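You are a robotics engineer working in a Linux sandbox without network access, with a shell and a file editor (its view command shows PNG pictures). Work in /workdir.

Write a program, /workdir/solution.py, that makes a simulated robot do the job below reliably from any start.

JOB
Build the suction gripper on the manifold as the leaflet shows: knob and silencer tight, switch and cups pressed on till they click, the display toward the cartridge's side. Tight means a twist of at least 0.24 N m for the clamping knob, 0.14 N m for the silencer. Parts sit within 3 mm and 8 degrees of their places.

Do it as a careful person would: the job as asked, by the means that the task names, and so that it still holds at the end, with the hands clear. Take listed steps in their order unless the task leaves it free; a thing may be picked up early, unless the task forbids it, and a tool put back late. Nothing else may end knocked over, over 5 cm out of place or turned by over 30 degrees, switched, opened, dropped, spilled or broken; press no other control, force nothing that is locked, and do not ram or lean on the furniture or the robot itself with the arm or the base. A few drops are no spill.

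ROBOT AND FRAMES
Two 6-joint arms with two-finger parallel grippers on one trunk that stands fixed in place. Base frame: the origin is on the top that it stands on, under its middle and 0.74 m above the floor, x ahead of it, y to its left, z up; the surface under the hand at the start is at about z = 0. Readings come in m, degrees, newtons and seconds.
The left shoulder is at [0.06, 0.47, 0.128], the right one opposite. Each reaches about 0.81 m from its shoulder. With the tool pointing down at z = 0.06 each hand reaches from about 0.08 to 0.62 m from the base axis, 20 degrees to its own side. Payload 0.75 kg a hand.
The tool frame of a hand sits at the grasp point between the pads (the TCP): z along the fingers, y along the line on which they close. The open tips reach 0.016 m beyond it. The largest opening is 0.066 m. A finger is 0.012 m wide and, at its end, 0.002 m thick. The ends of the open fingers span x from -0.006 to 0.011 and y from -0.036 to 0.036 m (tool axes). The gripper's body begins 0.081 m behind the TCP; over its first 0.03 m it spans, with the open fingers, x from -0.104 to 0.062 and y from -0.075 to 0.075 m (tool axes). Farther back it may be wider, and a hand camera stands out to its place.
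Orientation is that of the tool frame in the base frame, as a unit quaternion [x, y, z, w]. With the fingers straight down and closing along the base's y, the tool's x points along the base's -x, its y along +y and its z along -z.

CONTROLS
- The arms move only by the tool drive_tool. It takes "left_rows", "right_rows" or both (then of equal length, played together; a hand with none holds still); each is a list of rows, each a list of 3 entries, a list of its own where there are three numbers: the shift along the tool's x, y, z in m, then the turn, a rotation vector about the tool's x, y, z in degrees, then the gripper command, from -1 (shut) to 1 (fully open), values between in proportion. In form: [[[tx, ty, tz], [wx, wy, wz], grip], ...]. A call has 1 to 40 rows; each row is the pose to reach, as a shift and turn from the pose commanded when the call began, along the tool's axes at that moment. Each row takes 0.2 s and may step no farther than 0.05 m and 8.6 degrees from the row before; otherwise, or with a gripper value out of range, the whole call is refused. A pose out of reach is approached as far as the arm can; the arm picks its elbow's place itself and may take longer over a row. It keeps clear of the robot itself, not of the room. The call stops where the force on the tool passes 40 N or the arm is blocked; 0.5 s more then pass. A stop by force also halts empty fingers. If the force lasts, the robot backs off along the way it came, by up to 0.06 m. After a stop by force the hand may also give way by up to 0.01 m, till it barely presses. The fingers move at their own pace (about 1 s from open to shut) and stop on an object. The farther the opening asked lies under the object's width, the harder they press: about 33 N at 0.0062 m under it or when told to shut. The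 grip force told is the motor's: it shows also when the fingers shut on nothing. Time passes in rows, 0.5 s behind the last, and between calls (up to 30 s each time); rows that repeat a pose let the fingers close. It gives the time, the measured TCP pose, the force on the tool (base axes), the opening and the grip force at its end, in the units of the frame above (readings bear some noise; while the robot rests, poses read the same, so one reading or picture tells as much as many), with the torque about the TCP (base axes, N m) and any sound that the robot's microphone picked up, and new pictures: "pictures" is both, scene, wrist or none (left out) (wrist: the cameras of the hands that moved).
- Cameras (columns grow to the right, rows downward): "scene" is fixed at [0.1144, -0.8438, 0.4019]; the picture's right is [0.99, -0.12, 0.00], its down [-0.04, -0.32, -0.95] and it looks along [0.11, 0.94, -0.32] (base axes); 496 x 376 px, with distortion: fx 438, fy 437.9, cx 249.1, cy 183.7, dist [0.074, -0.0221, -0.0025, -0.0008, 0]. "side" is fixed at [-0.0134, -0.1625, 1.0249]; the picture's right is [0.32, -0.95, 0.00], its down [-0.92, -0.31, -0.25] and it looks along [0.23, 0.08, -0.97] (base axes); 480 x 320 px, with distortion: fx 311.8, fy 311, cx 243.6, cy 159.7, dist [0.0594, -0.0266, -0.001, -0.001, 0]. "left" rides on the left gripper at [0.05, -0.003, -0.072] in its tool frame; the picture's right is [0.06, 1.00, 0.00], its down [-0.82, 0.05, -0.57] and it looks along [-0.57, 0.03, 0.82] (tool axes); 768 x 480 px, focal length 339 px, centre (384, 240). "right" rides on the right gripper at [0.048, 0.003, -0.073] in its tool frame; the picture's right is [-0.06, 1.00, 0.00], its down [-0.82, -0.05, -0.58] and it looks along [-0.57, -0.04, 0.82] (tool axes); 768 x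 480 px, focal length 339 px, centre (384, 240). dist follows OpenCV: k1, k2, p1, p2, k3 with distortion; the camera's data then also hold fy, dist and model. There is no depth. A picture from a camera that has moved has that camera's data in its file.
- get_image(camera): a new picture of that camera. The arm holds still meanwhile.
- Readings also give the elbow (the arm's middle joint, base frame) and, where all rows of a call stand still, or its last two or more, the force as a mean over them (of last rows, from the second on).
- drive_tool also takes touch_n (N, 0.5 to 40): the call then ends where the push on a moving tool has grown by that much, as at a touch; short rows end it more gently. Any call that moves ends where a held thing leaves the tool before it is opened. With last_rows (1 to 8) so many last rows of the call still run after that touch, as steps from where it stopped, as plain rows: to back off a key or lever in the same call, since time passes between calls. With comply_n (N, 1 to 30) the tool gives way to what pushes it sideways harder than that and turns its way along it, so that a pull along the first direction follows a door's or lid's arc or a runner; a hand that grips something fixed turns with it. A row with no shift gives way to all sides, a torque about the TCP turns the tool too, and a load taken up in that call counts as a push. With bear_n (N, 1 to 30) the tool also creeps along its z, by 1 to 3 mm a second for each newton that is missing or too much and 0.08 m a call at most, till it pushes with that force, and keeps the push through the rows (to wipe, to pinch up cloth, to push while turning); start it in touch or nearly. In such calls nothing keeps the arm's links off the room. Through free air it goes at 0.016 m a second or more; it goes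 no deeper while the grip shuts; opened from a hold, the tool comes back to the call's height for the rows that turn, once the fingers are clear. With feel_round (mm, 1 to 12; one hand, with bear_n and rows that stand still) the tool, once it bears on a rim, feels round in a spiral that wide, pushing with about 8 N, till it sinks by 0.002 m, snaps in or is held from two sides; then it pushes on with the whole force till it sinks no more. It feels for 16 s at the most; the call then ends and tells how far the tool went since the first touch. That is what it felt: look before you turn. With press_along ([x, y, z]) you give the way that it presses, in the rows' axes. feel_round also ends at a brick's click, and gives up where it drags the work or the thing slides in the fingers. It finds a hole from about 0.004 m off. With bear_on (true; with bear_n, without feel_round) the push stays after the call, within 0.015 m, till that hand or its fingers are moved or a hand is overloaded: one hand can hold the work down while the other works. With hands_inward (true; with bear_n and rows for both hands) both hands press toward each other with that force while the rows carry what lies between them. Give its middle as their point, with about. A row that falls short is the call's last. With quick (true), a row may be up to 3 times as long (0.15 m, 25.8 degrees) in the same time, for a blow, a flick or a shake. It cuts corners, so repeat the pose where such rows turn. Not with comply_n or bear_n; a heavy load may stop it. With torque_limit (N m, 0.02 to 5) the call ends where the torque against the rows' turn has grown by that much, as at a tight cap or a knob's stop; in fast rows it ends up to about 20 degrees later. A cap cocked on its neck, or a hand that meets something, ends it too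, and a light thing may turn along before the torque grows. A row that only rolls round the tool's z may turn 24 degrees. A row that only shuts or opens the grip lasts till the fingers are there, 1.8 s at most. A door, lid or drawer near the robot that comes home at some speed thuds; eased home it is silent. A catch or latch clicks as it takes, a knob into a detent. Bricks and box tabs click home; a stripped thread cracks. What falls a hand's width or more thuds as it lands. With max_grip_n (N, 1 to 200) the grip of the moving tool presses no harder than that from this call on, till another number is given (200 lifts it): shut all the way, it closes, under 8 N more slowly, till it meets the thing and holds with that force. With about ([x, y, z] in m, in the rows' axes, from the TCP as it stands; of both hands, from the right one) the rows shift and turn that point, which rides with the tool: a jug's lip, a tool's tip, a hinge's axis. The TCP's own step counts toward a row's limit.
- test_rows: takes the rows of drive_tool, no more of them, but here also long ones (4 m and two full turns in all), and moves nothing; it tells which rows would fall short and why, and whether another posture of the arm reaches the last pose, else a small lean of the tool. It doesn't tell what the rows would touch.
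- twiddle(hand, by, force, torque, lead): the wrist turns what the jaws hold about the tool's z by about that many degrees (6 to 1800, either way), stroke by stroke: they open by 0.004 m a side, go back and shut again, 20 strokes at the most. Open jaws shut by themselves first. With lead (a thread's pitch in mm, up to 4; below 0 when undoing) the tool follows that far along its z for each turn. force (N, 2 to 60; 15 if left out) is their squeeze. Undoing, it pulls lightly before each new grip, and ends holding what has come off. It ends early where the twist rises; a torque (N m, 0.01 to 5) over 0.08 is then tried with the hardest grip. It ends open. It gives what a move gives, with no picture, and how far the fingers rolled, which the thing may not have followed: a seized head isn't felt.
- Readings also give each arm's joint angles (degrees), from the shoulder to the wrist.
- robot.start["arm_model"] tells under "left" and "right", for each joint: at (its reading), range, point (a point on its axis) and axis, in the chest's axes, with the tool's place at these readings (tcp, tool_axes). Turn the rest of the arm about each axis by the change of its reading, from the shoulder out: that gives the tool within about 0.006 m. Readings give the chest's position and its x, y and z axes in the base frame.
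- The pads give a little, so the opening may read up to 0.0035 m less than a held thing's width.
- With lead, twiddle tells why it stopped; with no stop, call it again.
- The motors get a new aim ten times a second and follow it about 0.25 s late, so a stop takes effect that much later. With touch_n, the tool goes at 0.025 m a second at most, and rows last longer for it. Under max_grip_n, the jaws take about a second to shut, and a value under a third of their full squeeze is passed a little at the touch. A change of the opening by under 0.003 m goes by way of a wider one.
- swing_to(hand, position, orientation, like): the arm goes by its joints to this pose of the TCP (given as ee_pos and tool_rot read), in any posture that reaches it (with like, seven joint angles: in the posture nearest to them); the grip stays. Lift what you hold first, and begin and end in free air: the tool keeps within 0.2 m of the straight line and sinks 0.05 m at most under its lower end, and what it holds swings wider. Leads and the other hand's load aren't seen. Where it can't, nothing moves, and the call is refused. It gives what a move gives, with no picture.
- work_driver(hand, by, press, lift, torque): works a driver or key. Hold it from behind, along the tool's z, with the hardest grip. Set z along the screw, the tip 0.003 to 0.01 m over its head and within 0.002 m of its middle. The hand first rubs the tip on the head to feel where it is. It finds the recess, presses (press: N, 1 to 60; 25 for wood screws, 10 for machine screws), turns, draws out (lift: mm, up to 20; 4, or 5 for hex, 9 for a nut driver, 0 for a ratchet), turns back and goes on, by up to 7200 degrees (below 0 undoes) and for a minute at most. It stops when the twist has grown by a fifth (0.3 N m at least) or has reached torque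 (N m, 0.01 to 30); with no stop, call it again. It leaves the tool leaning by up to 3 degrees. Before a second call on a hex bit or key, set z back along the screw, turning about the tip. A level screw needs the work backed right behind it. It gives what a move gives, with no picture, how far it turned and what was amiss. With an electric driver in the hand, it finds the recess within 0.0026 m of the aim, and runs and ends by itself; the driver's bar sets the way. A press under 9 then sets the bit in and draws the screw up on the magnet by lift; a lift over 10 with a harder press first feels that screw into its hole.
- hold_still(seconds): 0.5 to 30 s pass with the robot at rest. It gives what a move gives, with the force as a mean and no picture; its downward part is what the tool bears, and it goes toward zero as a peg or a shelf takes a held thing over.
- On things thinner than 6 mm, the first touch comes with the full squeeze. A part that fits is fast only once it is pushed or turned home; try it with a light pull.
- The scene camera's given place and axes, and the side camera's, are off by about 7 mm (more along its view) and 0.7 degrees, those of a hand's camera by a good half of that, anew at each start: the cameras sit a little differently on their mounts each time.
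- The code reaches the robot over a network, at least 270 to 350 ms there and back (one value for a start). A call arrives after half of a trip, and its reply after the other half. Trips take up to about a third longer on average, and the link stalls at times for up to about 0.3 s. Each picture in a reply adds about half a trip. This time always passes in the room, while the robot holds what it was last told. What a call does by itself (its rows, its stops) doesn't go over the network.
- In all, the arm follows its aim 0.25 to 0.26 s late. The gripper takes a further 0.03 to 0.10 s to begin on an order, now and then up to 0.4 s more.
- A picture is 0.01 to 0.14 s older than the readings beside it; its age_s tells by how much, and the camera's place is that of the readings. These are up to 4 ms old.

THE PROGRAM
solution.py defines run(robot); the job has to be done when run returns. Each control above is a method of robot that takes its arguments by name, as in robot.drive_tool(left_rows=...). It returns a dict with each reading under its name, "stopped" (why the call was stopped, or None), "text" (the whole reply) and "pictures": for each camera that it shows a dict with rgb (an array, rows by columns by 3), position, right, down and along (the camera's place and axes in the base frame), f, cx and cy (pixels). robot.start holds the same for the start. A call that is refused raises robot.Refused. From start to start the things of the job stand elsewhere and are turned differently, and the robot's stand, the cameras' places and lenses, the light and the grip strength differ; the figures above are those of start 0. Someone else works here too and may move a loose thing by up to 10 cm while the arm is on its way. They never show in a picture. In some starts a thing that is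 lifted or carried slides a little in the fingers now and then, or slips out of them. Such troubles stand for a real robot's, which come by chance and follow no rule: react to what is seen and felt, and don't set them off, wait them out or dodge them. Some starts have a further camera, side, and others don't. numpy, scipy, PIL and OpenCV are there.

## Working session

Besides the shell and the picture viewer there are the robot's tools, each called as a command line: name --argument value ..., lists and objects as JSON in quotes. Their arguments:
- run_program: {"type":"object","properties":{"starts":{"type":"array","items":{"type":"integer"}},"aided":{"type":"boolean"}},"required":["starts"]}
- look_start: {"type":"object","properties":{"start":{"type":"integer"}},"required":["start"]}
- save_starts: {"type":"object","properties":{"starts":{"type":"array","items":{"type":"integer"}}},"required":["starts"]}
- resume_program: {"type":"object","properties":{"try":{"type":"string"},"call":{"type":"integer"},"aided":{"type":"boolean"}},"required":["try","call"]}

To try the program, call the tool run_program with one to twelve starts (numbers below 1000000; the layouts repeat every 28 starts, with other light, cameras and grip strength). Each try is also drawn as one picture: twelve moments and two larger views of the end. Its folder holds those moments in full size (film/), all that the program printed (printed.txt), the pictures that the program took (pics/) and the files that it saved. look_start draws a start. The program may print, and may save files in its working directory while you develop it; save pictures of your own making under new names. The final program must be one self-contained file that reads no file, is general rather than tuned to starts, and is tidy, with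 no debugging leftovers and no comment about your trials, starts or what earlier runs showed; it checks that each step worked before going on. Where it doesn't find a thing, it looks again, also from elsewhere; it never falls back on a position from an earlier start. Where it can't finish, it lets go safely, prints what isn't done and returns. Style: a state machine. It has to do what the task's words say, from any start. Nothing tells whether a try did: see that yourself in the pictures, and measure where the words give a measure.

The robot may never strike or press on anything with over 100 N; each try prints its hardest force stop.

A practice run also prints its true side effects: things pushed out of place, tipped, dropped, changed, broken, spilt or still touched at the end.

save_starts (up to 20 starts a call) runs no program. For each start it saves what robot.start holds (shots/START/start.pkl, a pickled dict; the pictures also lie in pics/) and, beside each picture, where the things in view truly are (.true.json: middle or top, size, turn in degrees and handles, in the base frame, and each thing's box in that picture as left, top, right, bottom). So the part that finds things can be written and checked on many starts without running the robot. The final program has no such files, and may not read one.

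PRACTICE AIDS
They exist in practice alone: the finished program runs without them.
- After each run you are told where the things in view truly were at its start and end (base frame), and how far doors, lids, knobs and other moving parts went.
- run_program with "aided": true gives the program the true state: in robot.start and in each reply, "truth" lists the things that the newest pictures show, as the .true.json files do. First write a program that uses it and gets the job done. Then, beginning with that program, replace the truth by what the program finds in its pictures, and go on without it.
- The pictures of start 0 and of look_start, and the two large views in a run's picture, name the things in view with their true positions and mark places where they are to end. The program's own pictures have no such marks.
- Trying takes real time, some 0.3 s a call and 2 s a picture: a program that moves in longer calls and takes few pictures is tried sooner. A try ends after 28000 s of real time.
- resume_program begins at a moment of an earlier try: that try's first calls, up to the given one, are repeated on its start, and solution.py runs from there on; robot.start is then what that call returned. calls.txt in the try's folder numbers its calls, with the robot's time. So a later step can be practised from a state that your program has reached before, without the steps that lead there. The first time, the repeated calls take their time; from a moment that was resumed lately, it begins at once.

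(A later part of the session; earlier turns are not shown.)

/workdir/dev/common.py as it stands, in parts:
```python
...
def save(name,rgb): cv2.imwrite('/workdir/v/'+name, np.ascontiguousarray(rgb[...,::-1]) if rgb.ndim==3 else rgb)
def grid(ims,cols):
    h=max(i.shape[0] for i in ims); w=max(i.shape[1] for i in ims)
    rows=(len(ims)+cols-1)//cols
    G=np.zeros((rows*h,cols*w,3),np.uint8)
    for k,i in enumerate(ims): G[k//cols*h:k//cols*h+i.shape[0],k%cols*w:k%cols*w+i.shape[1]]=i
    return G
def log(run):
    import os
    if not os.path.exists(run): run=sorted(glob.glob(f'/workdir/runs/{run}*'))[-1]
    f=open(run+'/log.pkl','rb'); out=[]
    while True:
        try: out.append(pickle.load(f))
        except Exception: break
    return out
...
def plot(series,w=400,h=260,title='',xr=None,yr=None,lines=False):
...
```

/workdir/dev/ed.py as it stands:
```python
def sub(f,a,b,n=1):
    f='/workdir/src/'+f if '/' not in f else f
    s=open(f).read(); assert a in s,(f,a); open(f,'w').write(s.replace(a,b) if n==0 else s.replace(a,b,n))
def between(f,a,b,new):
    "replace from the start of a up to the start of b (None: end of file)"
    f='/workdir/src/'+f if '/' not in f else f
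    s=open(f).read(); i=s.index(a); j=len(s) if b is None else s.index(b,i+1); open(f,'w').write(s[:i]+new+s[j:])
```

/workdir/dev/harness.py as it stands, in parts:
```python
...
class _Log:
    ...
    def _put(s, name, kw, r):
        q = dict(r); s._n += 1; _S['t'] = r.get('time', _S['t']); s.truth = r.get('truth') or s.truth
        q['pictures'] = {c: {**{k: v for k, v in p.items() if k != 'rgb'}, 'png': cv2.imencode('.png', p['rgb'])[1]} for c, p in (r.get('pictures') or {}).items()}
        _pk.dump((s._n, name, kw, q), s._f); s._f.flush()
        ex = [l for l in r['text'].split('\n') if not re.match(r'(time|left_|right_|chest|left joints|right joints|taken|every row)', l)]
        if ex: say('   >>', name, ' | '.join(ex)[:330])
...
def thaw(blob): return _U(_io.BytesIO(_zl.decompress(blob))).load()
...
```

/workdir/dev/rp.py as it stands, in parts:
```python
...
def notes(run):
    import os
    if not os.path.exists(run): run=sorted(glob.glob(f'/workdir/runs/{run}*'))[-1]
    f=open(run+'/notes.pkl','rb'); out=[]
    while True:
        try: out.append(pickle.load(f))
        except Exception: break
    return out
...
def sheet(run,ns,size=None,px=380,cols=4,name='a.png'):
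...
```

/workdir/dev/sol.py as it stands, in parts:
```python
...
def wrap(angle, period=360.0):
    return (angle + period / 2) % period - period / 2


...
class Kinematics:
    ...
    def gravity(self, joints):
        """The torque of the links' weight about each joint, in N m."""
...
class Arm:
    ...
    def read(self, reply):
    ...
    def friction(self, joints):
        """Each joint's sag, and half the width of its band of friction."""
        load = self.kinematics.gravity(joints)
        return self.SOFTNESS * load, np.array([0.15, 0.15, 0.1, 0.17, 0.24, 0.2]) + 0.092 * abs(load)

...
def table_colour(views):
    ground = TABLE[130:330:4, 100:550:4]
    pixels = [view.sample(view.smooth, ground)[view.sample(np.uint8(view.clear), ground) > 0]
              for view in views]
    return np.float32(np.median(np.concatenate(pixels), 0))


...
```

run_program --starts '[31,36,40,47,29,51]' --aided true

```text
start 31: the program ran to its end; ended at 1061 s after 490 calls; force stops 0; side effects: none; picture: runs/010_start31/film.png
truly, at the start (base frame, m): ejector cartridge middle [0.237, 0.282, 0.01], turned 13.0 degrees; cross plate middle [0.454, 0.175, 0.006], turned 175.0 degrees; spring plunger middle [0.296, -0.138, 0.025], turned -16.0 degrees; spring plunger middle [0.522, 0.028, 0.025], turned -15.0 degrees; spring plunger middle [0.492, -0.045, 0.025], turned -35.0 degrees; spring plunger middle [0.478, -0.221, 0.025], turned 151.0 degrees; clamping knob middle [0.134, -0.051, 0.014], turned -114.0 degrees; silencer middle [0.416, 0.336, 0.033], turned 120.0 degrees; vacuum switch middle [0.221, 0.125, 0.022], turned -171.0 degrees; suction cup middle [0.17, -0.318, 0.013], turned -115.0 degrees; suction cup middle [0.365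, 0.013, 0.013], turned 22.0 degrees; suction cup middle [0.463, -0.117, 0.013], turned 23.0 degrees; suction cup middle [0.31, -0.396, 0.013], turned -73.0 degrees; fittings holder middle [0.297, 0.212, 0.012], turned -93.0 degrees; plunger holder middle [0.39, -0.24, 0.008], turned -90.0 degrees; leaflet middle [0.698, -0.023, 0.133], turned -89.0 degrees
truly, at the end (base frame, m): ejector cartridge middle [0.41, 0.0, 0.039], turned -90.0 degrees; cross plate middle [0.43, 0.0, 0.064], turned 135.0 degrees; spring plunger middle [0.296, -0.138, 0.025], turned -16.0 degrees; spring plunger middle [0.223, -0.069, 0.025], turned -46.0 degrees; spring plunger middle [0.219, -0.003, 0.025], turned 40.0 degrees; spring plunger middle [0.478, -0.221, 0.025], turned 151.0 degrees; clamping knob middle [0.43, 0.0, 0.089], turned 112.0 degrees; silencer middle [0.416, 0.336, 0.033], turned 120.0 degrees; vacuum switch middle [0.221, 0.125, 0.022], turned -171.0 degrees; suction cup middle [0.17, -0.318, 0.013], turned -115.0 degrees; suction cup middle [0.152, 0.117, 0.013], turned -53.0 degrees; suction cup middle [0.463, -0.117, 0.013], turned 23.0 degrees; suction cup middle [0.31, -0.396, 0.013], turned -73.0 degrees; plunger holder middle [0.39, -0.24, 0.008], turned -90.0 degrees; fittings holder middle [0.299, 0.21, 0.012], turned -94.0 degrees
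Setback: the cartridge did not come in line with its seat.
Setback: the knob is not where it was.
Setback: the knob did not come in line with its seat.
Setback: the knob has left its thread.
Not done: knob 1 of 1 is not mounted.
Not done: silencer 1 of 1 is not mounted.
Not done: switch 1 of 1 is not mounted.
Not done: plunger 1 of 4 is not mounted.
Not done: plunger 2 of 4 is not mounted.
Not done: plunger 3 of 4 is not mounted.
Not done: plunger 4 of 4 is not mounted.
Not done: cup 1 of 4 is not mounted.
Not done: cup 2 of 4 is not mounted.
Not done: cup 3 of 4 is not mounted.
Not done: cup 4 of 4 is not mounted.

start 36: the program ran to its end; ended at 1457 s after 710 calls; force stops 0; side effects: none; picture: runs/010_start36/film.png
truly, at the start (base frame, m): ejector cartridge middle [0.302, 0.102, 0.01], turned 129.0 degrees; cross plate middle [0.35, 0.186, 0.006], turned -1.0 degrees; spring plunger middle [0.138, 0.061, 0.025], turned -13.0 degrees; spring plunger middle [0.283, -0.108, 0.025], turned 8.0 degrees; spring plunger middle [0.167, -0.064, 0.025], turned 34.0 degrees; spring plunger middle [0.383, -0.151, 0.025], turned 30.0 degrees; clamping knob middle [0.213, 0.019, 0.014], turned -163.0 degrees; silencer middle [0.143, 0.117, 0.033], turned -32.0 degrees; vacuum switch middle [0.068, 0.102, 0.022], turned 160.0 degrees; suction cup middle [0.061, -0.146, 0.013], turned -95.0 degrees; suction cup middle [0.416, 0.053, 0.013], turned -58.0 degrees; suction cup middle [0.237, -0.049, 0.013], turned -160.0 degrees; suction cup middle [0.194, -0.265, 0.013], turned -33.0 degrees; plunger holder middle [0.29, -0.24, 0.008], turned -90.0 degrees; leaflet middle [0.579, -0.109, 0.133], turned -84.0 degrees; fittings holder middle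 [0.19, 0.235, 0.012], turned -90.0 degrees
truly, at the end (base frame, m): ejector cartridge middle [0.31, 0.0, 0.039], turned 89.0 degrees; cross plate middle [0.33, 0.0, 0.064], turned -45.0 degrees; spring plunger middle [0.378, 0.048, 0.082], turned 15.0 degrees; spring plunger middle [0.378, -0.048, 0.082], turned -21.0 degrees; spring plunger middle [0.282, 0.048, 0.082], turned 48.0 degrees; spring plunger middle [0.282, -0.048, 0.082], turned 16.0 degrees; clamping knob middle [0.33, 0.0, 0.084], turned 170.0 degrees; silencer middle [0.33, -0.053, 0.083], turned -7.0 degrees; vacuum switch middle [0.33, 0.053, 0.071], turned -90.0 degrees; suction cup middle [0.378, -0.048, 0.112], turned -140.0 degrees; suction cup middle [0.282, -0.048, 0.112], turned -45.0 degrees; suction cup middle [0.378, 0.048, 0.112], turned -100.0 degrees; suction cup middle [0.282, 0.048, 0.112], turned -33.0 degrees; plunger holder middle [0.29, -0.24, 0.008], turned -90.0 degrees; fittings holder middle [0.19, 0.235, 0.012], turned -90.0 degrees; leaflet middle [0.579, -0.109, 0.133], turned -84.0 degrees
Setback: the left arm stopped short.
Setback: the knob is not where it was.
Setback: the switch is not where it was.

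start 40: the program ran to its end; ended at 444 s after 203 calls; force stops 0; side effects: none; picture: runs/010_start40/film.png
truly, at the start (base frame, m): ejector cartridge middle [0.386, 0.273, 0.01], turned -163.0 degrees; cross plate middle [0.412, 0.202, 0.006], turned 60.0 degrees; spring plunger middle [0.435, -0.033, 0.025], turned 156.0 degrees; spring plunger middle [0.165, 0.08, 0.025], turned -149.0 degrees; spring plunger middle [0.279, 0.008, 0.025], turned -102.0 degrees; spring plunger middle [0.242, -0.138, 0.025], turned 143.0 degrees; clamping knob middle [0.159, 0.015, 0.014], turned 154.0 degrees; silencer middle [0.195, 0.374, 0.033], turned 155.0 degrees; vacuum switch middle [0.255, 0.073, 0.022], turned 147.0 degrees; suction cup middle [0.311, -0.1, 0.013], turned -49.0 degrees; suction cup middle [0.438, -0.122, 0.013], turned -172.0 degrees; suction cup middle [0.071, -0.182, 0.013], turned 51.0 degrees; suction cup middle [0.357, -0.422, 0.013], turned 7.0 degrees; fittings holder middle [0.24, 0.235, 0.012], turned -90.0 degrees; plunger holder middle [0.34, -0.24, 0.008], turned -90.0 degrees; leaflet middle [0.643, 0.057, 0.133], turned -89.0 degrees
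truly, at the end (base frame, m): ejector cartridge middle [0.36, 0.0, 0.039], turned 90.0 degrees; cross plate middle [0.38, 0.0, 0.064], turned 45.0 degrees; spring plunger middle [0.173, -0.064, 0.025], turned -130.0 degrees; spring plunger middle [0.165, 0.08, 0.025], turned -149.0 degrees; spring plunger middle [0.139, 0.146, 0.025], turned -117.0 degrees; spring plunger middle [0.242, -0.138, 0.025], turned 143.0 degrees; clamping knob middle [0.159, 0.015, 0.014], turned 154.0 degrees; silencer middle [0.195, 0.374, 0.033], turned 155.0 degrees; vacuum switch middle [0.255, 0.073, 0.022], turned 147.0 degrees; suction cup middle [0.311, -0.1, 0.013], turned -49.0 degrees; suction cup middle [0.438, -0.122, 0.013], turned -172.0 degrees; suction cup middle [0.071, -0.182, 0.013], turned 51.0 degrees; suction cup middle [0.357, -0.422, 0.013], turned 7.0 degrees; plunger holder middle [0.34, -0.24, 0.008], turned -90.0 degrees; fittings holder middle [0.24, 0.235, 0.012], turned -90.0 degrees
Setback: no hand can bring the knob to its place.
Setback: no hand can bring the knob to its place.
Setback: no hand can bring the knob to its place.
Setback: no hand can bring the knob to its place.
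Setback: no hand can bring the knob to its place.
Setback: no hand can bring the knob to its place.
Setback: no hand can bring the knob to its place.
Not done: knob 1 of 1 is not mounted.
Not done: silencer 1 of 1 is not mounted.
Not done: switch 1 of 1 is not mounted.
Not done: plunger 1 of 4 is not mounted.
Not done: plunger 2 of 4 is not mounted.
Not done: plunger 3 of 4 is not mounted.
Not done: plunger 4 of 4 is not mounted.
Not done: cup 1 of 4 is not mounted.
Not done: cup 2 of 4 is not mounted.
Not done: cup 3 of 4 is not mounted.
Not done: cup 4 of 4 is not mounted.

start 47: the program ran to its end; ended at 1209 s after 528 calls; force stops 1, the hardest at 40 N; side effects: none; picture: runs/010_start47/film.png
truly, at the start (base frame, m): ejector cartridge middle [0.217, 0.275, 0.024], turned -53.0 degrees; cross plate middle [0.4, 0.257, 0.006], turned -74.0 degrees; spring plunger middle [0.448, -0.342, 0.025], turned -180.0 degrees; spring plunger middle [0.286, -0.03, 0.025], turned 138.0 degrees; spring plunger middle [0.412, -0.273, 0.008], turned -89.0 degrees; spring plunger middle [0.524, 0.046, 0.008], turned 34.0 degrees; clamping knob middle [0.344, -0.05, 0.014], turned 157.0 degrees; silencer middle [0.467, 0.12, 0.012], turned 104.0 degrees; vacuum switch middle [0.28, 0.42, 0.022], turned 137.0 degrees; suction cup middle [0.449, -0.013, 0.013], turned 104.0 degrees; suction cup middle [0.27, 0.058, 0.013], turned 129.0 degrees; suction cup middle [0.252, -0.194, 0.013], turned -168.0 degrees; suction cup middle [0.199, -0.257, 0.013], turned 155.0 degrees; plunger holder middle [0.355, -0.197, 0.008], turned -95.0 degrees; fittings holder middle [0.231, 0.285, 0.012], turned -89.0 degrees; leaflet middle [0.639, 0.12, 0.133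], turned -89.0 degrees
truly, at the end (base frame, m): ejector cartridge middle [0.36, 0.05, 0.039], turned -90.0 degrees; cross plate middle [0.38, 0.05, 0.064], turned -45.0 degrees; spring plunger middle [0.448, -0.342, 0.025], turned -180.0 degrees; spring plunger middle [0.286, -0.03, 0.025], turned 138.0 degrees; spring plunger middle [0.412, -0.273, 0.008], turned -89.0 degrees; spring plunger middle [0.524, 0.046, 0.008], turned 34.0 degrees; clamping knob middle [0.38, 0.05, 0.084], turned 177.0 degrees; silencer middle [0.38, -0.003, 0.083], turned 145.0 degrees; vacuum switch middle [0.28, 0.42, 0.022], turned 137.0 degrees; suction cup middle [0.155, -0.001, 0.013], turned 179.0 degrees; suction cup middle [0.22, -0.037, 0.013], turned 115.0 degrees; suction cup middle [0.252, -0.194, 0.013], turned -168.0 degrees; suction cup middle [0.199, -0.257, 0.013], turned 155.0 degrees; fittings holder middle [0.232, 0.284, 0.012], turned -89.0 degrees; plunger holder middle [0.355, -0.197, 0.008], turned -95.0 degrees
Setback: the left arm stopped short.
Setback: the switch is not where it was.
Setback: the switch is not where it was.
Setback: the switch is not where it was.
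Setback: the switch is not where it was.
Setback: the switch is not where it was.
Setback: the switch is not where it was.
Setback: the switch is not where it was.
Not done: switch 1 of 1 is not mounted.
Not done: plunger 1 of 4 is not mounted.
Not done: plunger 2 of 4 is not mounted.
Not done: plunger 3 of 4 is not mounted.
Not done: plunger 4 of 4 is not mounted.
Not done: cup 1 of 4 is not mounted.
Not done: cup 2 of 4 is not mounted.
Not done: cup 3 of 4 is not mounted.
Not done: cup 4 of 4 is not mounted.

start 29: the program ran to its end; ended at 591 s after 225 calls; force stops 0; side effects: none; picture: runs/010_start29/film.png
truly, at the start (base frame, m): ejector cartridge middle [0.122, 0.206, 0.01], turned 25.0 degrees; cross plate middle [0.4, 0.314, 0.006], turned 94.0 degrees; spring plunger middle [0.254, -0.039, 0.025], turned -171.0 degrees; spring plunger middle [0.467, 0.181, 0.025], turned 133.0 degrees; spring plunger middle [0.455, 0.009, 0.025], turned 122.0 degrees; spring plunger middle [0.412, -0.037, 0.025], turned -85.0 degrees; clamping knob middle [0.161, -0.13, 0.014], turned -98.0 degrees; silencer middle [0.483, 0.057, 0.033], turned 71.0 degrees; vacuum switch middle [0.303, 0.07, 0.012], turned 21.0 degrees; suction cup middle [0.193, -0.301, 0.013], turned 148.0 degrees; suction cup middle [0.392, 0.139, 0.013], turned 148.0 degrees; suction cup middle [0.138, 0.074, 0.013], turned 74.0 degrees; suction cup middle [0.462, -0.128, 0.013], turned -5.0 degrees; plunger holder middle [0.34, -0.19, 0.008], turned -90.0 degrees; leaflet middle [0.616, 0.05, 0.133], turned -89.0 degrees; fittings holder middle [0.24, 0.285, 0.012], turned -90.0 degrees
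truly, at the end (base frame, m): ejector cartridge middle [0.122, 0.206, 0.01], turned 25.0 degrees; cross plate middle [0.4, 0.314, 0.006], turned 94.0 degrees; spring plunger middle [0.254, -0.039, 0.025], turned -171.0 degrees; spring plunger middle [0.467, 0.181, 0.025], turned 133.0 degrees; spring plunger middle [0.227, 0.14, 0.025], turned 177.0 degrees; spring plunger middle [0.412, -0.037, 0.025], turned -85.0 degrees; clamping knob middle [0.161, -0.13, 0.014], turned -98.0 degrees; silencer middle [0.483, 0.057, 0.033], turned 71.0 degrees; vacuum switch middle [0.303, 0.07, 0.012], turned 21.0 degrees; suction cup middle [0.193, -0.301, 0.013], turned 148.0 degrees; suction cup middle [0.175, 0.001, 0.013], turned 158.0 degrees; suction cup middle [0.138, 0.074, 0.013], turned 74.0 degrees; suction cup middle [0.462, -0.128, 0.013], turned -5.0 degrees; fittings holder middle [0.24, 0.285, 0.012], turned -90.0 degrees; plunger holder middle [0.34, -0.19, 0.008], turned -90.0 degrees
Setback: the switch is not where it was.
Setback: the switch is not where it was.
Setback: the switch is not where it was.
Setback: the switch is not where it was.
Setback: the switch is not where it was.
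Setback: the switch is not where it was.
Setback: the switch is not where it was.
Not done: cartridge 1 of 1 is not mounted.
Not done: cross plate 1 of 1 is not mounted.
Not done: knob 1 of 1 is not mounted.
Not done: silencer 1 of 1 is not mounted.
Not done: switch 1 of 1 is not mounted.
Not done: plunger 1 of 4 is not mounted.
Not done: plunger 2 of 4 is not mounted.
Not done: plunger 3 of 4 is not mounted.
Not done: plunger 4 of 4 is not mounted.
Not done: cup 1 of 4 is not mounted.
Not done: cup 2 of 4 is not mounted.
Not done: cup 3 of 4 is not mounted.
Not done: cup 4 of 4 is not mounted.

start 51: the program ran to its end; ended at 1172 s after 501 calls; force stops 1, the hardest at 47 N; side effects: none; picture: runs/010_start51/film.png
truly, at the start (base frame, m): ejector cartridge middle [0.261, 0.229, 0.01], turned -20.0 degrees; cross plate middle [0.299, 0.367, 0.006], turned 92.0 degrees; spring plunger middle [0.172, -0.304, 0.025], turned 89.0 degrees; spring plunger middle [0.269, -0.058, 0.025], turned -28.0 degrees; spring plunger middle [0.116, -0.021, 0.025], turned -65.0 degrees; spring plunger middle [0.327, -0.219, 0.025], turned -165.0 degrees; clamping knob middle [0.187, 0.014, 0.014], turned 102.0 degrees; silencer middle [-0.037, 0.203, 0.033], turned -56.0 degrees; vacuum switch middle [0.158, 0.074, 0.022], turned -143.0 degrees; suction cup middle [0.154, -0.25, 0.013], turned -149.0 degrees; suction cup middle [0.077, -0.153, 0.013], turned -30.0 degrees; suction cup middle [0.384, -0.145, 0.013], turned -125.0 degrees; suction cup middle [0.166, -0.181, 0.013], turned -154.0 degrees; plunger holder middle [0.24, -0.19, 0.008], turned -90.0 degrees; leaflet middle [0.544, 0.15, 0.133], turned -95.0 degrees; fittings holder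 middle [0.14, 0.285, 0.012], turned -90.0 degrees
truly, at the end (base frame, m): ejector cartridge middle [0.26, 0.05, 0.039], turned -90.0 degrees; cross plate middle [0.28, 0.05, 0.064], turned 46.0 degrees; spring plunger middle [0.172, -0.304, 0.025], turned 89.0 degrees; spring plunger middle [0.269, -0.058, 0.025], turned -28.0 degrees; spring plunger middle [0.116, -0.021, 0.025], turned -65.0 degrees; spring plunger middle [0.327, -0.219, 0.025], turned -165.0 degrees; clamping knob middle [0.28, 0.05, 0.084], turned 129.0 degrees; silencer middle [0.28, -0.003, 0.083], turned 4.0 degrees; vacuum switch middle [0.156, -0.085, 0.022], turned -30.0 degrees; suction cup middle [0.154, -0.25, 0.013], turned -149.0 degrees; suction cup middle [0.077, -0.153, 0.013], turned -30.0 degrees; suction cup middle [0.384, -0.145, 0.013], turned -125.0 degrees; suction cup middle [0.166, -0.181, 0.013], turned -154.0 degrees; fittings holder middle [0.14, 0.285, 0.012], turned -90.0 degrees; plunger holder middle [0.24, -0.19, 0.008], turned -90.0 degrees; leaflet middle [0.544, 0.15, 0.133], turned -95.0 degrees
Setback: the switch is not where it was.
Setback: the switch is not where it was.
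Setback: the switch is not where it was.
Setback: the switch is not where it was.
Setback: the switch is not where it was.
Setback: the switch is not where it was.
Setback: the switch is not where it was.
Not done: switch 1 of 1 is not mounted.
Not done: plunger 1 of 4 is not mounted.
Not done: plunger 2 of 4 is not mounted.
Not done: plunger 3 of 4 is not mounted.
Not done: plunger 4 of 4 is not mounted.
Not done: cup 1 of 4 is not mounted.
Not done: cup 2 of 4 is not mounted.
Not done: cup 3 of 4 is not mounted.
Not done: cup 4 of 4 is not mounted.
```

```bash
cd /workdir/runs
for r in 010_start47 010_start29 010_start51 010_start36 010_start31; do echo == $r; grep -B2 SETBACK $r/dbg.txt | grep -v '^--\|STATE' | cut -c1-230 | head -9; done; echo; sed -n '/STATE insert knob/,/STATE release knob/p' 010_start36/dbg.txt | cut -c1-200
```

```text
== 010_start47
[159 380s]   steer [-0.9   1.39 -2.47] [-1.  1.  1.]
[160 381s]    >> drive_tool stops so far: 1, the hardest at 40 N | stopped in row 3 (left hand): the force on the tool passed its limit at 40 N (the readings are from after the stop); the commanded pose is now the measured one
[160 381s] SETBACK the left arm stopped short
[398 879s]    >> drive_tool stops so far: 1, the hardest at 40 N
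[398 879s] sight switch 0.29 0.88 79 [-0.62  0.62  0.  ] [ 0.37 -0.4   0.41  0.2   0.27 -0.12]
[398 879s] SETBACK the switch is not where it was
[417 927s]    >> drive_tool stops so far: 1, the hardest at 40 N
[417 927s] sight switch 0.42 0.81 79 [0.62 0.62 0.  ] [-0.57 -0.15  0.09  0.01  0.16 -0.23]
[417 927s] SETBACK the switch is not where it was
== 010_start29
[105 264s] sight switch 0.06 0.96 26 [-1.14  0.    0.  ] [ 0.75 -0.05  0.35 -1.28  0.03  0.94]
[105 264s] SETBACK the switch is not where it was
[147 361s] sight switch 0.19 0.39 23 [-8.   -3.43  0.  ] [-0.03  0.25  0.54 -0.12 -0.25 -0.31]
[147 361s] SETBACK the switch is not where it was
[161 403s] sight switch -0.08 0.3 20 [-6.86 -3.43  0.  ] [-0.25  0.28 -0.11  0.39  0.21 -1.34]
[161 403s] SETBACK the switch is not where it was
[174 441s] sight switch -0.25 0.26 19 [-5.71 -2.29  0.  ] [ 0.03 -0.04 -0.12 -0.02  0.09  0.17]
[174 441s] SETBACK the switch is not where it was
[187 479s] sight switch -0.15 0.24 21 [-6.86 -2.29  0.  ] [-0.43 -0.05 -0.14 -0.06 -0.18  2.26]
== 010_start51
[333 736s]    >> drive_tool stops so far: 1, the hardest at 47 N
[333 736s] sight switch 0.37 0.43 79 [-1.25 -1.25  0.  ] [-0.74 -0.66 -1.24  0.02  0.09  0.05]
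[333 736s] SETBACK the switch is not where it was
[358 804s]    >> drive_tool stops so far: 1, the hardest at 47 N
[358 804s] sight switch 0.44 0.92 79 [0. 0. 0.] [-0.48 -0.1   0.61 -0.23 -0.2   0.37]
[358 804s] SETBACK the switch is not where it was
[387 876s]    >> drive_tool stops so far: 1, the hardest at 47 N
[387 876s] sight switch 0.13 0.46 79 [ 1.87 -3.74  0.  ] [-0.42  0.85 -0.24  0.03  0.13  1.94]
[387 876s] SETBACK the switch is not where it was
== 010_start36
[200 442s]    >> drive_tool heard: thud | stopped in row 12 (left hand): the held thing left the tool; the commanded pose is now the measured one
[200 442s] SETBACK the left arm stopped short
[247 537s] sight knob 0.41 0.77 115 [1.14 0.   0.  ] [-0.84  0.46 -0.54  0.27 -0.06 -0.  ]
[247 537s] SETBACK the knob is not where it was
[409 898s] sight switch 0.25 0.69 79 [-0.62 -0.62  0.  ] [ 0.35  0.53 -0.13 -0.07 -0.    0.42]
[409 898s] SETBACK the switch is not where it was
== 010_start31
[178 390s]   steer [-1.19  0.77 -1.07] [-1.  1. -1.]
[179 392s] aligned [-2.81  1.4  52.88  0.14 -0.04 -0.08] F [ 0.2 -1.3  1. ] open 20.4
[179 392s] SETBACK the cartridge did not come in line with its seat
[239 491s] sight knob 0.78 0.73 109 [-1.14  2.29  0.  ] [-0.18 -0.55 -2.6  -0.03 -0.06 -0.  ]
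[241 494s] sight knob -0.99 0.0 108 [-8.  8.  0.] [ 0.43  0.46  0.02 -0.    0.    0.  ]
[241 494s] SETBACK the knob is not where it was
[272 558s]   steer [-0.18 -0.79  4.66] [1.   1.   0.71]
[273 560s] aligned [-1.84 -0.9  10.67 -0.57 -6.32  0.17] F [ 0.3  0.7 -2.2] open 33.7
[273 560s] SETBACK the knob did not come in line with its seat

[287 614s] STATE insert knob
[288 616s] pushed 7.2 2.0 [ 1.33  0.24  3.74 -0.4  -0.26 -0.3 ] F [-4.8 -8.7  1.5] open 34.7
[289 619s] wiggled [ 1.29  0.25  3.72 -0.35 -0.16 -0.31] F [-0.1 -1.3  6.8] open 34.7
[289 619s] STATE screw knob
[291 623s]   roll -150 -148.7 None [330.16   0.37  93.15] T [-0.06 -0.1   0.16] F [-5.  -7.6  4.2] 32.0
[292 631s]   roll 150 149.2 None [332.86  -0.21  90.44] T [ 0.25 -0.09 -0.04] F [-2.6 -5.7  3.8] 31.3
[294 636s]   roll -150 -149.9 None [334.17   3.49  89.57] T [ 0.03  0.04 -0.  ] F [-2.1 -2.5 -1.2] 44.2
[294 636s]   steer [-0.6  -1.26  7.22] [ 0.1   0.97 -0.79]
[295 637s]   steer [ 0.26 -0.15 -3.54] [ 0.1 -1.   1. ]
[296 639s]   steer [ 0.87  0.25 -2.55] [0.1 1.  1. ]
[297 640s]   steer [ 0.79 -0.42 -0.42] [ 0.1  1.  -1. ]
[299 649s]   roll 150 149.6 None [333.43   2.2   95.97] T [ 0.2  -0.04 -0.06] F [ 0.4 -0.8  4.2] 34.3
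[301 654s]   roll -150 -149.8 None [333.36   3.59  93.9 ] T [-0.02 -0.06  0.01] F [2.9 5.1 0.9] 44.2
[301 654s]   steer [ 0.21 -1.41  2.89] [ 0.1  1.  -1. ]
[302 655s]   steer [ 0.18  0.1  -1.62] [-1. -1.  1.]
[304 663s]   roll 150 149.4 None [333.44   2.08  99.35] T [-0.02  0.16 -0.05] F [-1.  -3.3 -7.4] 34.3
[306 668s]   roll -150 -149.7 None [333.27   0.76 101.12] T [-0.01 -0.06  0.01] F [ 2.7  4.  -0.9] 44.2
[306 668s]   steer [ 0.28  1.39 -4.33] [-1. -1.  1.]
[307 670s]   steer [-0.83 -0.51  0.78] [-1.  1. -1.]
[309 679s]   roll 150 149.4 None [333.23   2.6   93.76] T [ 0.16 -0.09 -0.04] F [1.9 3.4 7.1] 34.3
[311 684s]   roll -150 -149.7 None [333.96   3.68  93.41] T [-0.04 -0.09 -0.  ] F [1.9 2.9 0.9] 44.2
[311 684s]   steer [-0.4  -1.53  3.38] [-1.  1. -1.]
[312 686s]   steer [ 0.67  1.39 -0.72] [-1. -1.  1.]
[313 687s]   steer [-0.25 -0.26 -2.46] [-1.  1. -1.]
[314 689s]   steer [-0.65 -1.   -1.88] [-1.  1. -1.]
[317 697s]    >> drive_tool stopped in row 20 (right hand): the torque grew by the amount asked; the commanded pose is now the measured one
[317 697s]   roll 150 104.2 stopped in row 20 (right hand): the torque grew by the amount asked; the commanded pose is now the measured one [332.     2.58  90.54] T [-0.11  0.09  0.17] F [ 0.1 -0.1 -0
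[319 702s]   roll -150 -151.3 None [333.47   1.98  89.85] T [ 0.    0.11 -0.02] F [-0.4  0.6 -1. ] 44.2
[319 702s]   steer [0.13 0.27 6.94] [0. 0. 0.]
[320 704s]   steer [-0.2  -0.52  1.98] [ 0. -1.  0.]
[322 706s]    >> drive_tool stopped in row 3 (right hand): the torque grew by the amount asked; the commanded pose is now the measured one
[322 706s]   roll -30 -148.1 stopped in row 3 (right hand): the torque grew by the amount asked; the commanded pose is now the measured one [333.88   2.27  95.11] T [-0.02 -0.09  0.15] F [2.  4.4 4.5]
[322 706s] STATE release knob
```

```bash
cd /workdir/dev && cat >> rp.py <<'E'
PAL=np.array([(0,200,0),(40,100,255),(255,255,255),(255,240,0),(0,0,0),(110,110,130),(190,150,110),(120,0,120)],np.uint8)
_load=load
import functools
@functools.lru_cache(2)
def load(run):
    L,arms,V,M=_load(run)
    for a in arms.values(): a.wood=table_colour([v for v in V[:40] if v.arm is a and v.tag in('survey','calib')])
    return L,arms,V,M
def colours(run,ns,size=None,px=380):
    x0,y0,w,h=size or (0,0,768,480)
    return [cv2.resize(PAL[v.colours][y0:y0+h,x0:x0+w],None,fx=px/w,fy=px/w,interpolation=cv2.INTER_AREA) for v in load(run)[2] if v.n in ns]
def job_at(run,n):
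    st=[kw for m,k,kw in notes(run) if k=='state' and m<=n][-1]; return thaw(st['job'])
E
sed -i "s/|taken|every row)/|taken|every row|stops so far)/" harness.py
python3 - <<'E'
from rp import *
a=[];b=[]
for run,ns in (('010_start47',[398]),('010_start29',[105,147]),('010_start51',[333,387]),('010_start36',[247,409]),('010_start31',[241])):
    a+=sheet(run,ns,(184,0,400,280),name=None); b+=colours(run,ns,(184,0,400,280))
save('a.png',grid(a[:4]+b[:4]+a[4:]+b[4:],4))
E
cd ../runs; grep -B12 -m1 'at 40 N' 010_start47/dbg.txt | cut -c1-200;  grep -B8 -A3 -m1 'at 47 N' 010_start51/dbg.txt | cut -c1-250
```

```text
[148 357s] STATE reach cartridge
[150 365s] sight cartridge 0.92 0.86 104 [-1.14 -1.14  0.  ] [ 1.64  1.56 -1.4   0.01 -0.02  0.14]
[152 369s] sight cartridge 0.96 0.9 102 [0. 0. 0.] [ 0.13  0.12  0.4  -0.14  0.18 -0.15]
[152 369s]   steer [ 0.66 -0.01  0.59] [0.74 1.   1.  ]
[152 369s] STATE grasp cartridge
[154 372s] sight cartridge 0.96 0.87 100 [0. 0. 0.] [ 0.05  0.08  0.61  0.02 -0.03  0.02]
[154 372s]   steer [-0.02  0.88 -2.72] [-1.  1.  1.]
[155 374s]   steer [-0.35  1.21 -2.54] [-1.  1.  1.]
[156 375s]   steer [-0.24  1.22 -2.44] [-1.  1.  1.]
[157 377s]   steer [-0.47  1.32 -2.35] [-1.  1.  1.]
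[158 378s]   steer [-0.58  1.5  -2.36] [-1.  1.  1.]
[159 380s]   steer [-0.9   1.39 -2.47] [-1.  1.  1.]
[160 381s]    >> drive_tool stops so far: 1, the hardest at 40 N | stopped in row 3 (left hand): the force on the tool passed its limit at 40 N (the readings are from after the stop); the commanded po
[207 446s]   steer [-0.73  0.72 -0.77] [ 1. -1.  1.]
[208 448s]   steer [ 0.11 -0.69 -3.04] [ 1.    0.85 -1.  ]
[209 449s]   steer [0.47 1.26 4.73] [-0.7  1.   1. ]
[210 451s] aligned [ 0.68  0.06 15.81  0.16 -0.65  0.17] F [-1.  -1.7 -3.6] open 33.8
[210 451s] STATE insert knob
[211 452s] pushed 14.8 2.0 [ 2.05  0.64  3.54  0.21 -0.14  0.26] F [ 1.2  3.4 14. ] open 33.8
[212 456s] wiggled [2.07 0.72 3.47 0.32 0.06 0.12] F [-3.8 -6.9  6.9] open 33.8
[212 456s] STATE screw knob
[214 460s]    >> drive_tool stops so far: 1, the hardest at 47 N | stopped in row 8 (right hand): the force on the tool passed its limit at 47 N (the readings are from after the stop); the commanded pose is now the measured one
[214 460s]   roll -150 -137.9 stopped in row 8 (right hand): the force on the tool passed its limit at 47 N (the readings are from after the stop); the commanded pose is now the measured one [288.81  56.61  88.79] T [ 0.06 -0.2  -0.01] F [2.3 7.3 6. 
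[215 461s]    >> drive_tool stops so far: 1, the hardest at 47 N | stopped in row 3 (right hand): the torque grew by the amount asked; the commanded pose is now the measured one
[215 461s]   roll 150 -120.9 stopped in row 3 (right hand): the torque grew by the amount asked; the commanded pose is now the measured one [299.71  52.31  88.06] T [-0.35 -0.14  0.22] F [ 7.3 13.4 -3.3] 22.3
```

View /workdir/v/a.png

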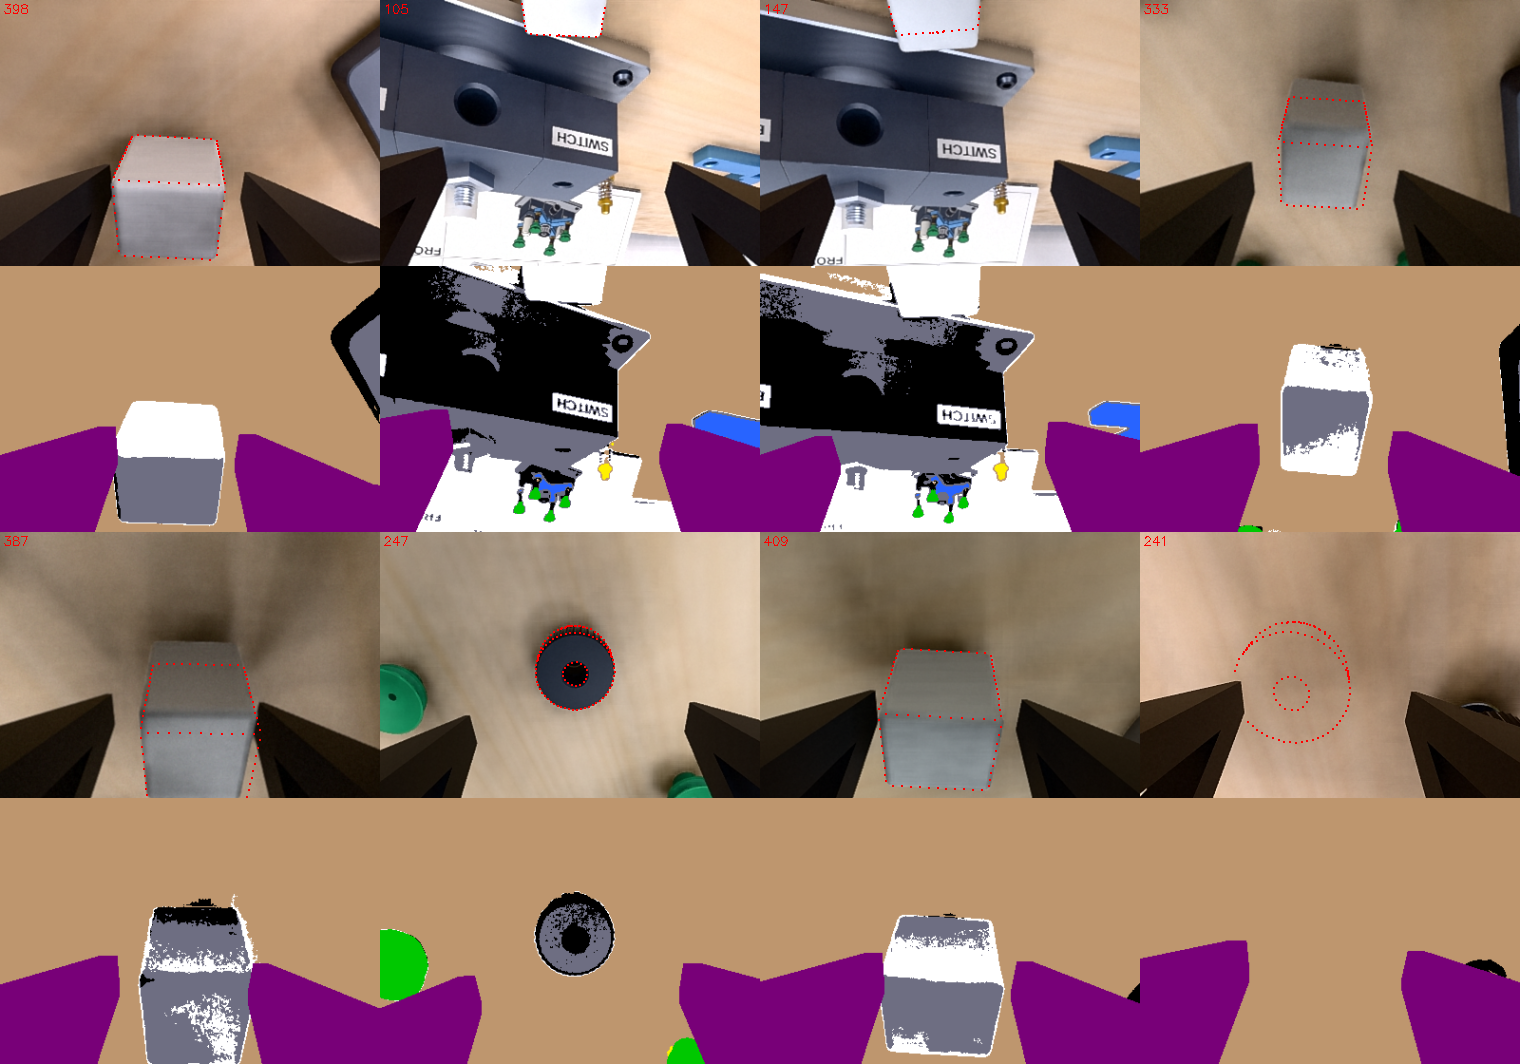

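```bash
cd /workdir/dev && cat > t20.py <<'E'
from rp import *
import sys
ims=[]
for run in sys.argv[1:]:
    N=notes(run); job=job_at(run,0); cal=[n for n,k,kw in N if k=='cal'][0]
    for arm in job.arms:
        D=[kw for n,k,kw in N if k=='drive' and kw['side']==arm.side and kw['known'] and n<cal]
        D=[d for d,e in zip(D[1:],D) if np.allclose(d['command'],e['command'])]
        R=np.array([wrap(d['joints']-d['command']) for d in D]); G=np.array([arm.kinematics.gravity(d['joints']) for d in D]); P=np.array([d['pull'] for d in D]); B=np.array([arm.friction(d['joints'])[1] for d in D])
        out=''
        for j in (0,1,2,4):
            A=np.c_[G[:,j]*arm.SOFTNESS[j],-P[:,j]*B[:,j]]; x=np.linalg.lstsq(A,R[:,j])[0]; out+='  j%d sag %.2f band %.2f res %.2f'%(j,*x,np.std(A@x-R[:,j]))
        print(run,arm.side[0],len(D),out)
    T=open(glob.glob(f'/workdir/runs/{run}')[0]+'/dbg.txt').read(); st=set(int(n)+1 for n in re.findall(r'\[(\d+) \d+s\]   steer',T)); L=log(run)
    for j in (0,1,2):
        ser=[[],[],[],[]]; last={}
        for n,k,d in N:
            if k!='drive': continue
            e=last.get(d['side']); last[d['side']]=d
            if e is None or n not in st or not d['known'] or len(L[n][2].get(d['side']+'_rows',[]))!=3 or abs(d['command']-e['command'])[3:].max()>1e-6: continue
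            dc=(d['command']-e['command'])[j]; dj=(d['joints']-e['joints'])[j]
            if dc==0: continue
            arm=job.arms[d['side']=='right']; sag,band=arm.friction(d['joints']); s=np.sign(dc)
            ser[int(s>0)+2*(d['side']=='right')].append((dj*s,(d['command']+sag-d['joints'])[j]*s/band[j]))
        ims.append(plot([np.array(x or [(0,0)]).T for x in ser],380,170,f'{run} j{j} lead/band vs moved',(-.2,1.2),(-.5,2)))
save('a.png',grid(ims,3))
E
python3 t20.py 010_start{36,51,47,31,40}
```

```text
010_start36 l 17   j0 sag 0.00 band 1.14 res 0.14  j1 sag 0.92 band 0.76 res 0.30  j2 sag 0.96 band 1.02 res 0.38  j4 sag -0.35 band 0.87 res 0.24
010_start36 r 18   j0 sag 0.00 band 0.20 res 0.13  j1 sag 0.88 band 0.82 res 0.39  j2 sag 1.00 band 0.88 res 0.35  j4 sag -0.05 band 0.55 res 0.21
010_start51 l 17   j0 sag 0.00 band 0.91 res 0.17  j1 sag 1.08 band 0.93 res 0.22  j2 sag 0.82 band 0.63 res 0.40  j4 sag 2.72 band 0.39 res 0.30
010_start51 r 18   j0 sag 0.00 band 0.66 res 0.17  j1 sag 0.80 band 0.72 res 0.26  j2 sag 0.88 band 0.84 res 0.30  j4 sag 1.55 band 0.94 res 0.24
010_start47 l 17   j0 sag 0.00 band 0.55 res 0.10  j1 sag 0.94 band 0.94 res 0.22  j2 sag 1.06 band 1.13 res 0.32  j4 sag -0.55 band 1.10 res 0.24
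010_start47 r 18   j0 sag 0.00 band 0.19 res 0.10  j1 sag 1.03 band 0.96 res 0.34  j2 sag 1.09 band 1.20 res 0.34  j4 sag 2.22 band 0.78 res 0.24
010_start31 l 17   j0 sag 0.00 band 0.92 res 0.10  j1 sag 1.00 band 0.80 res 0.24  j2 sag 0.95 band 0.66 res 0.23  j4 sag 1.62 band 0.54 res 0.16
010_start31 r 18   j0 sag 0.00 band 0.72 res 0.06  j1 sag 1.06 band 1.02 res 0.37  j2 sag 1.67 band 1.96 res 0.60  j4 sag 0.13 band 1.23 res 0.38
010_start40 l 17   j0 sag 0.00 band 0.75 res 0.09  j1 sag 0.88 band 0.76 res 0.22  j2 sag 0.78 band 0.91 res 0.46  j4 sag 0.86 band 0.47 res 0.32
010_start40 r 18   j0 sag 0.00 band 0.46 res 0.10  j1 sag 0.97 band 0.87 res 0.22  j2 sag 1.07 band 0.89 res 0.17  j4 sag 0.51 band 0.53 res 0.15
```

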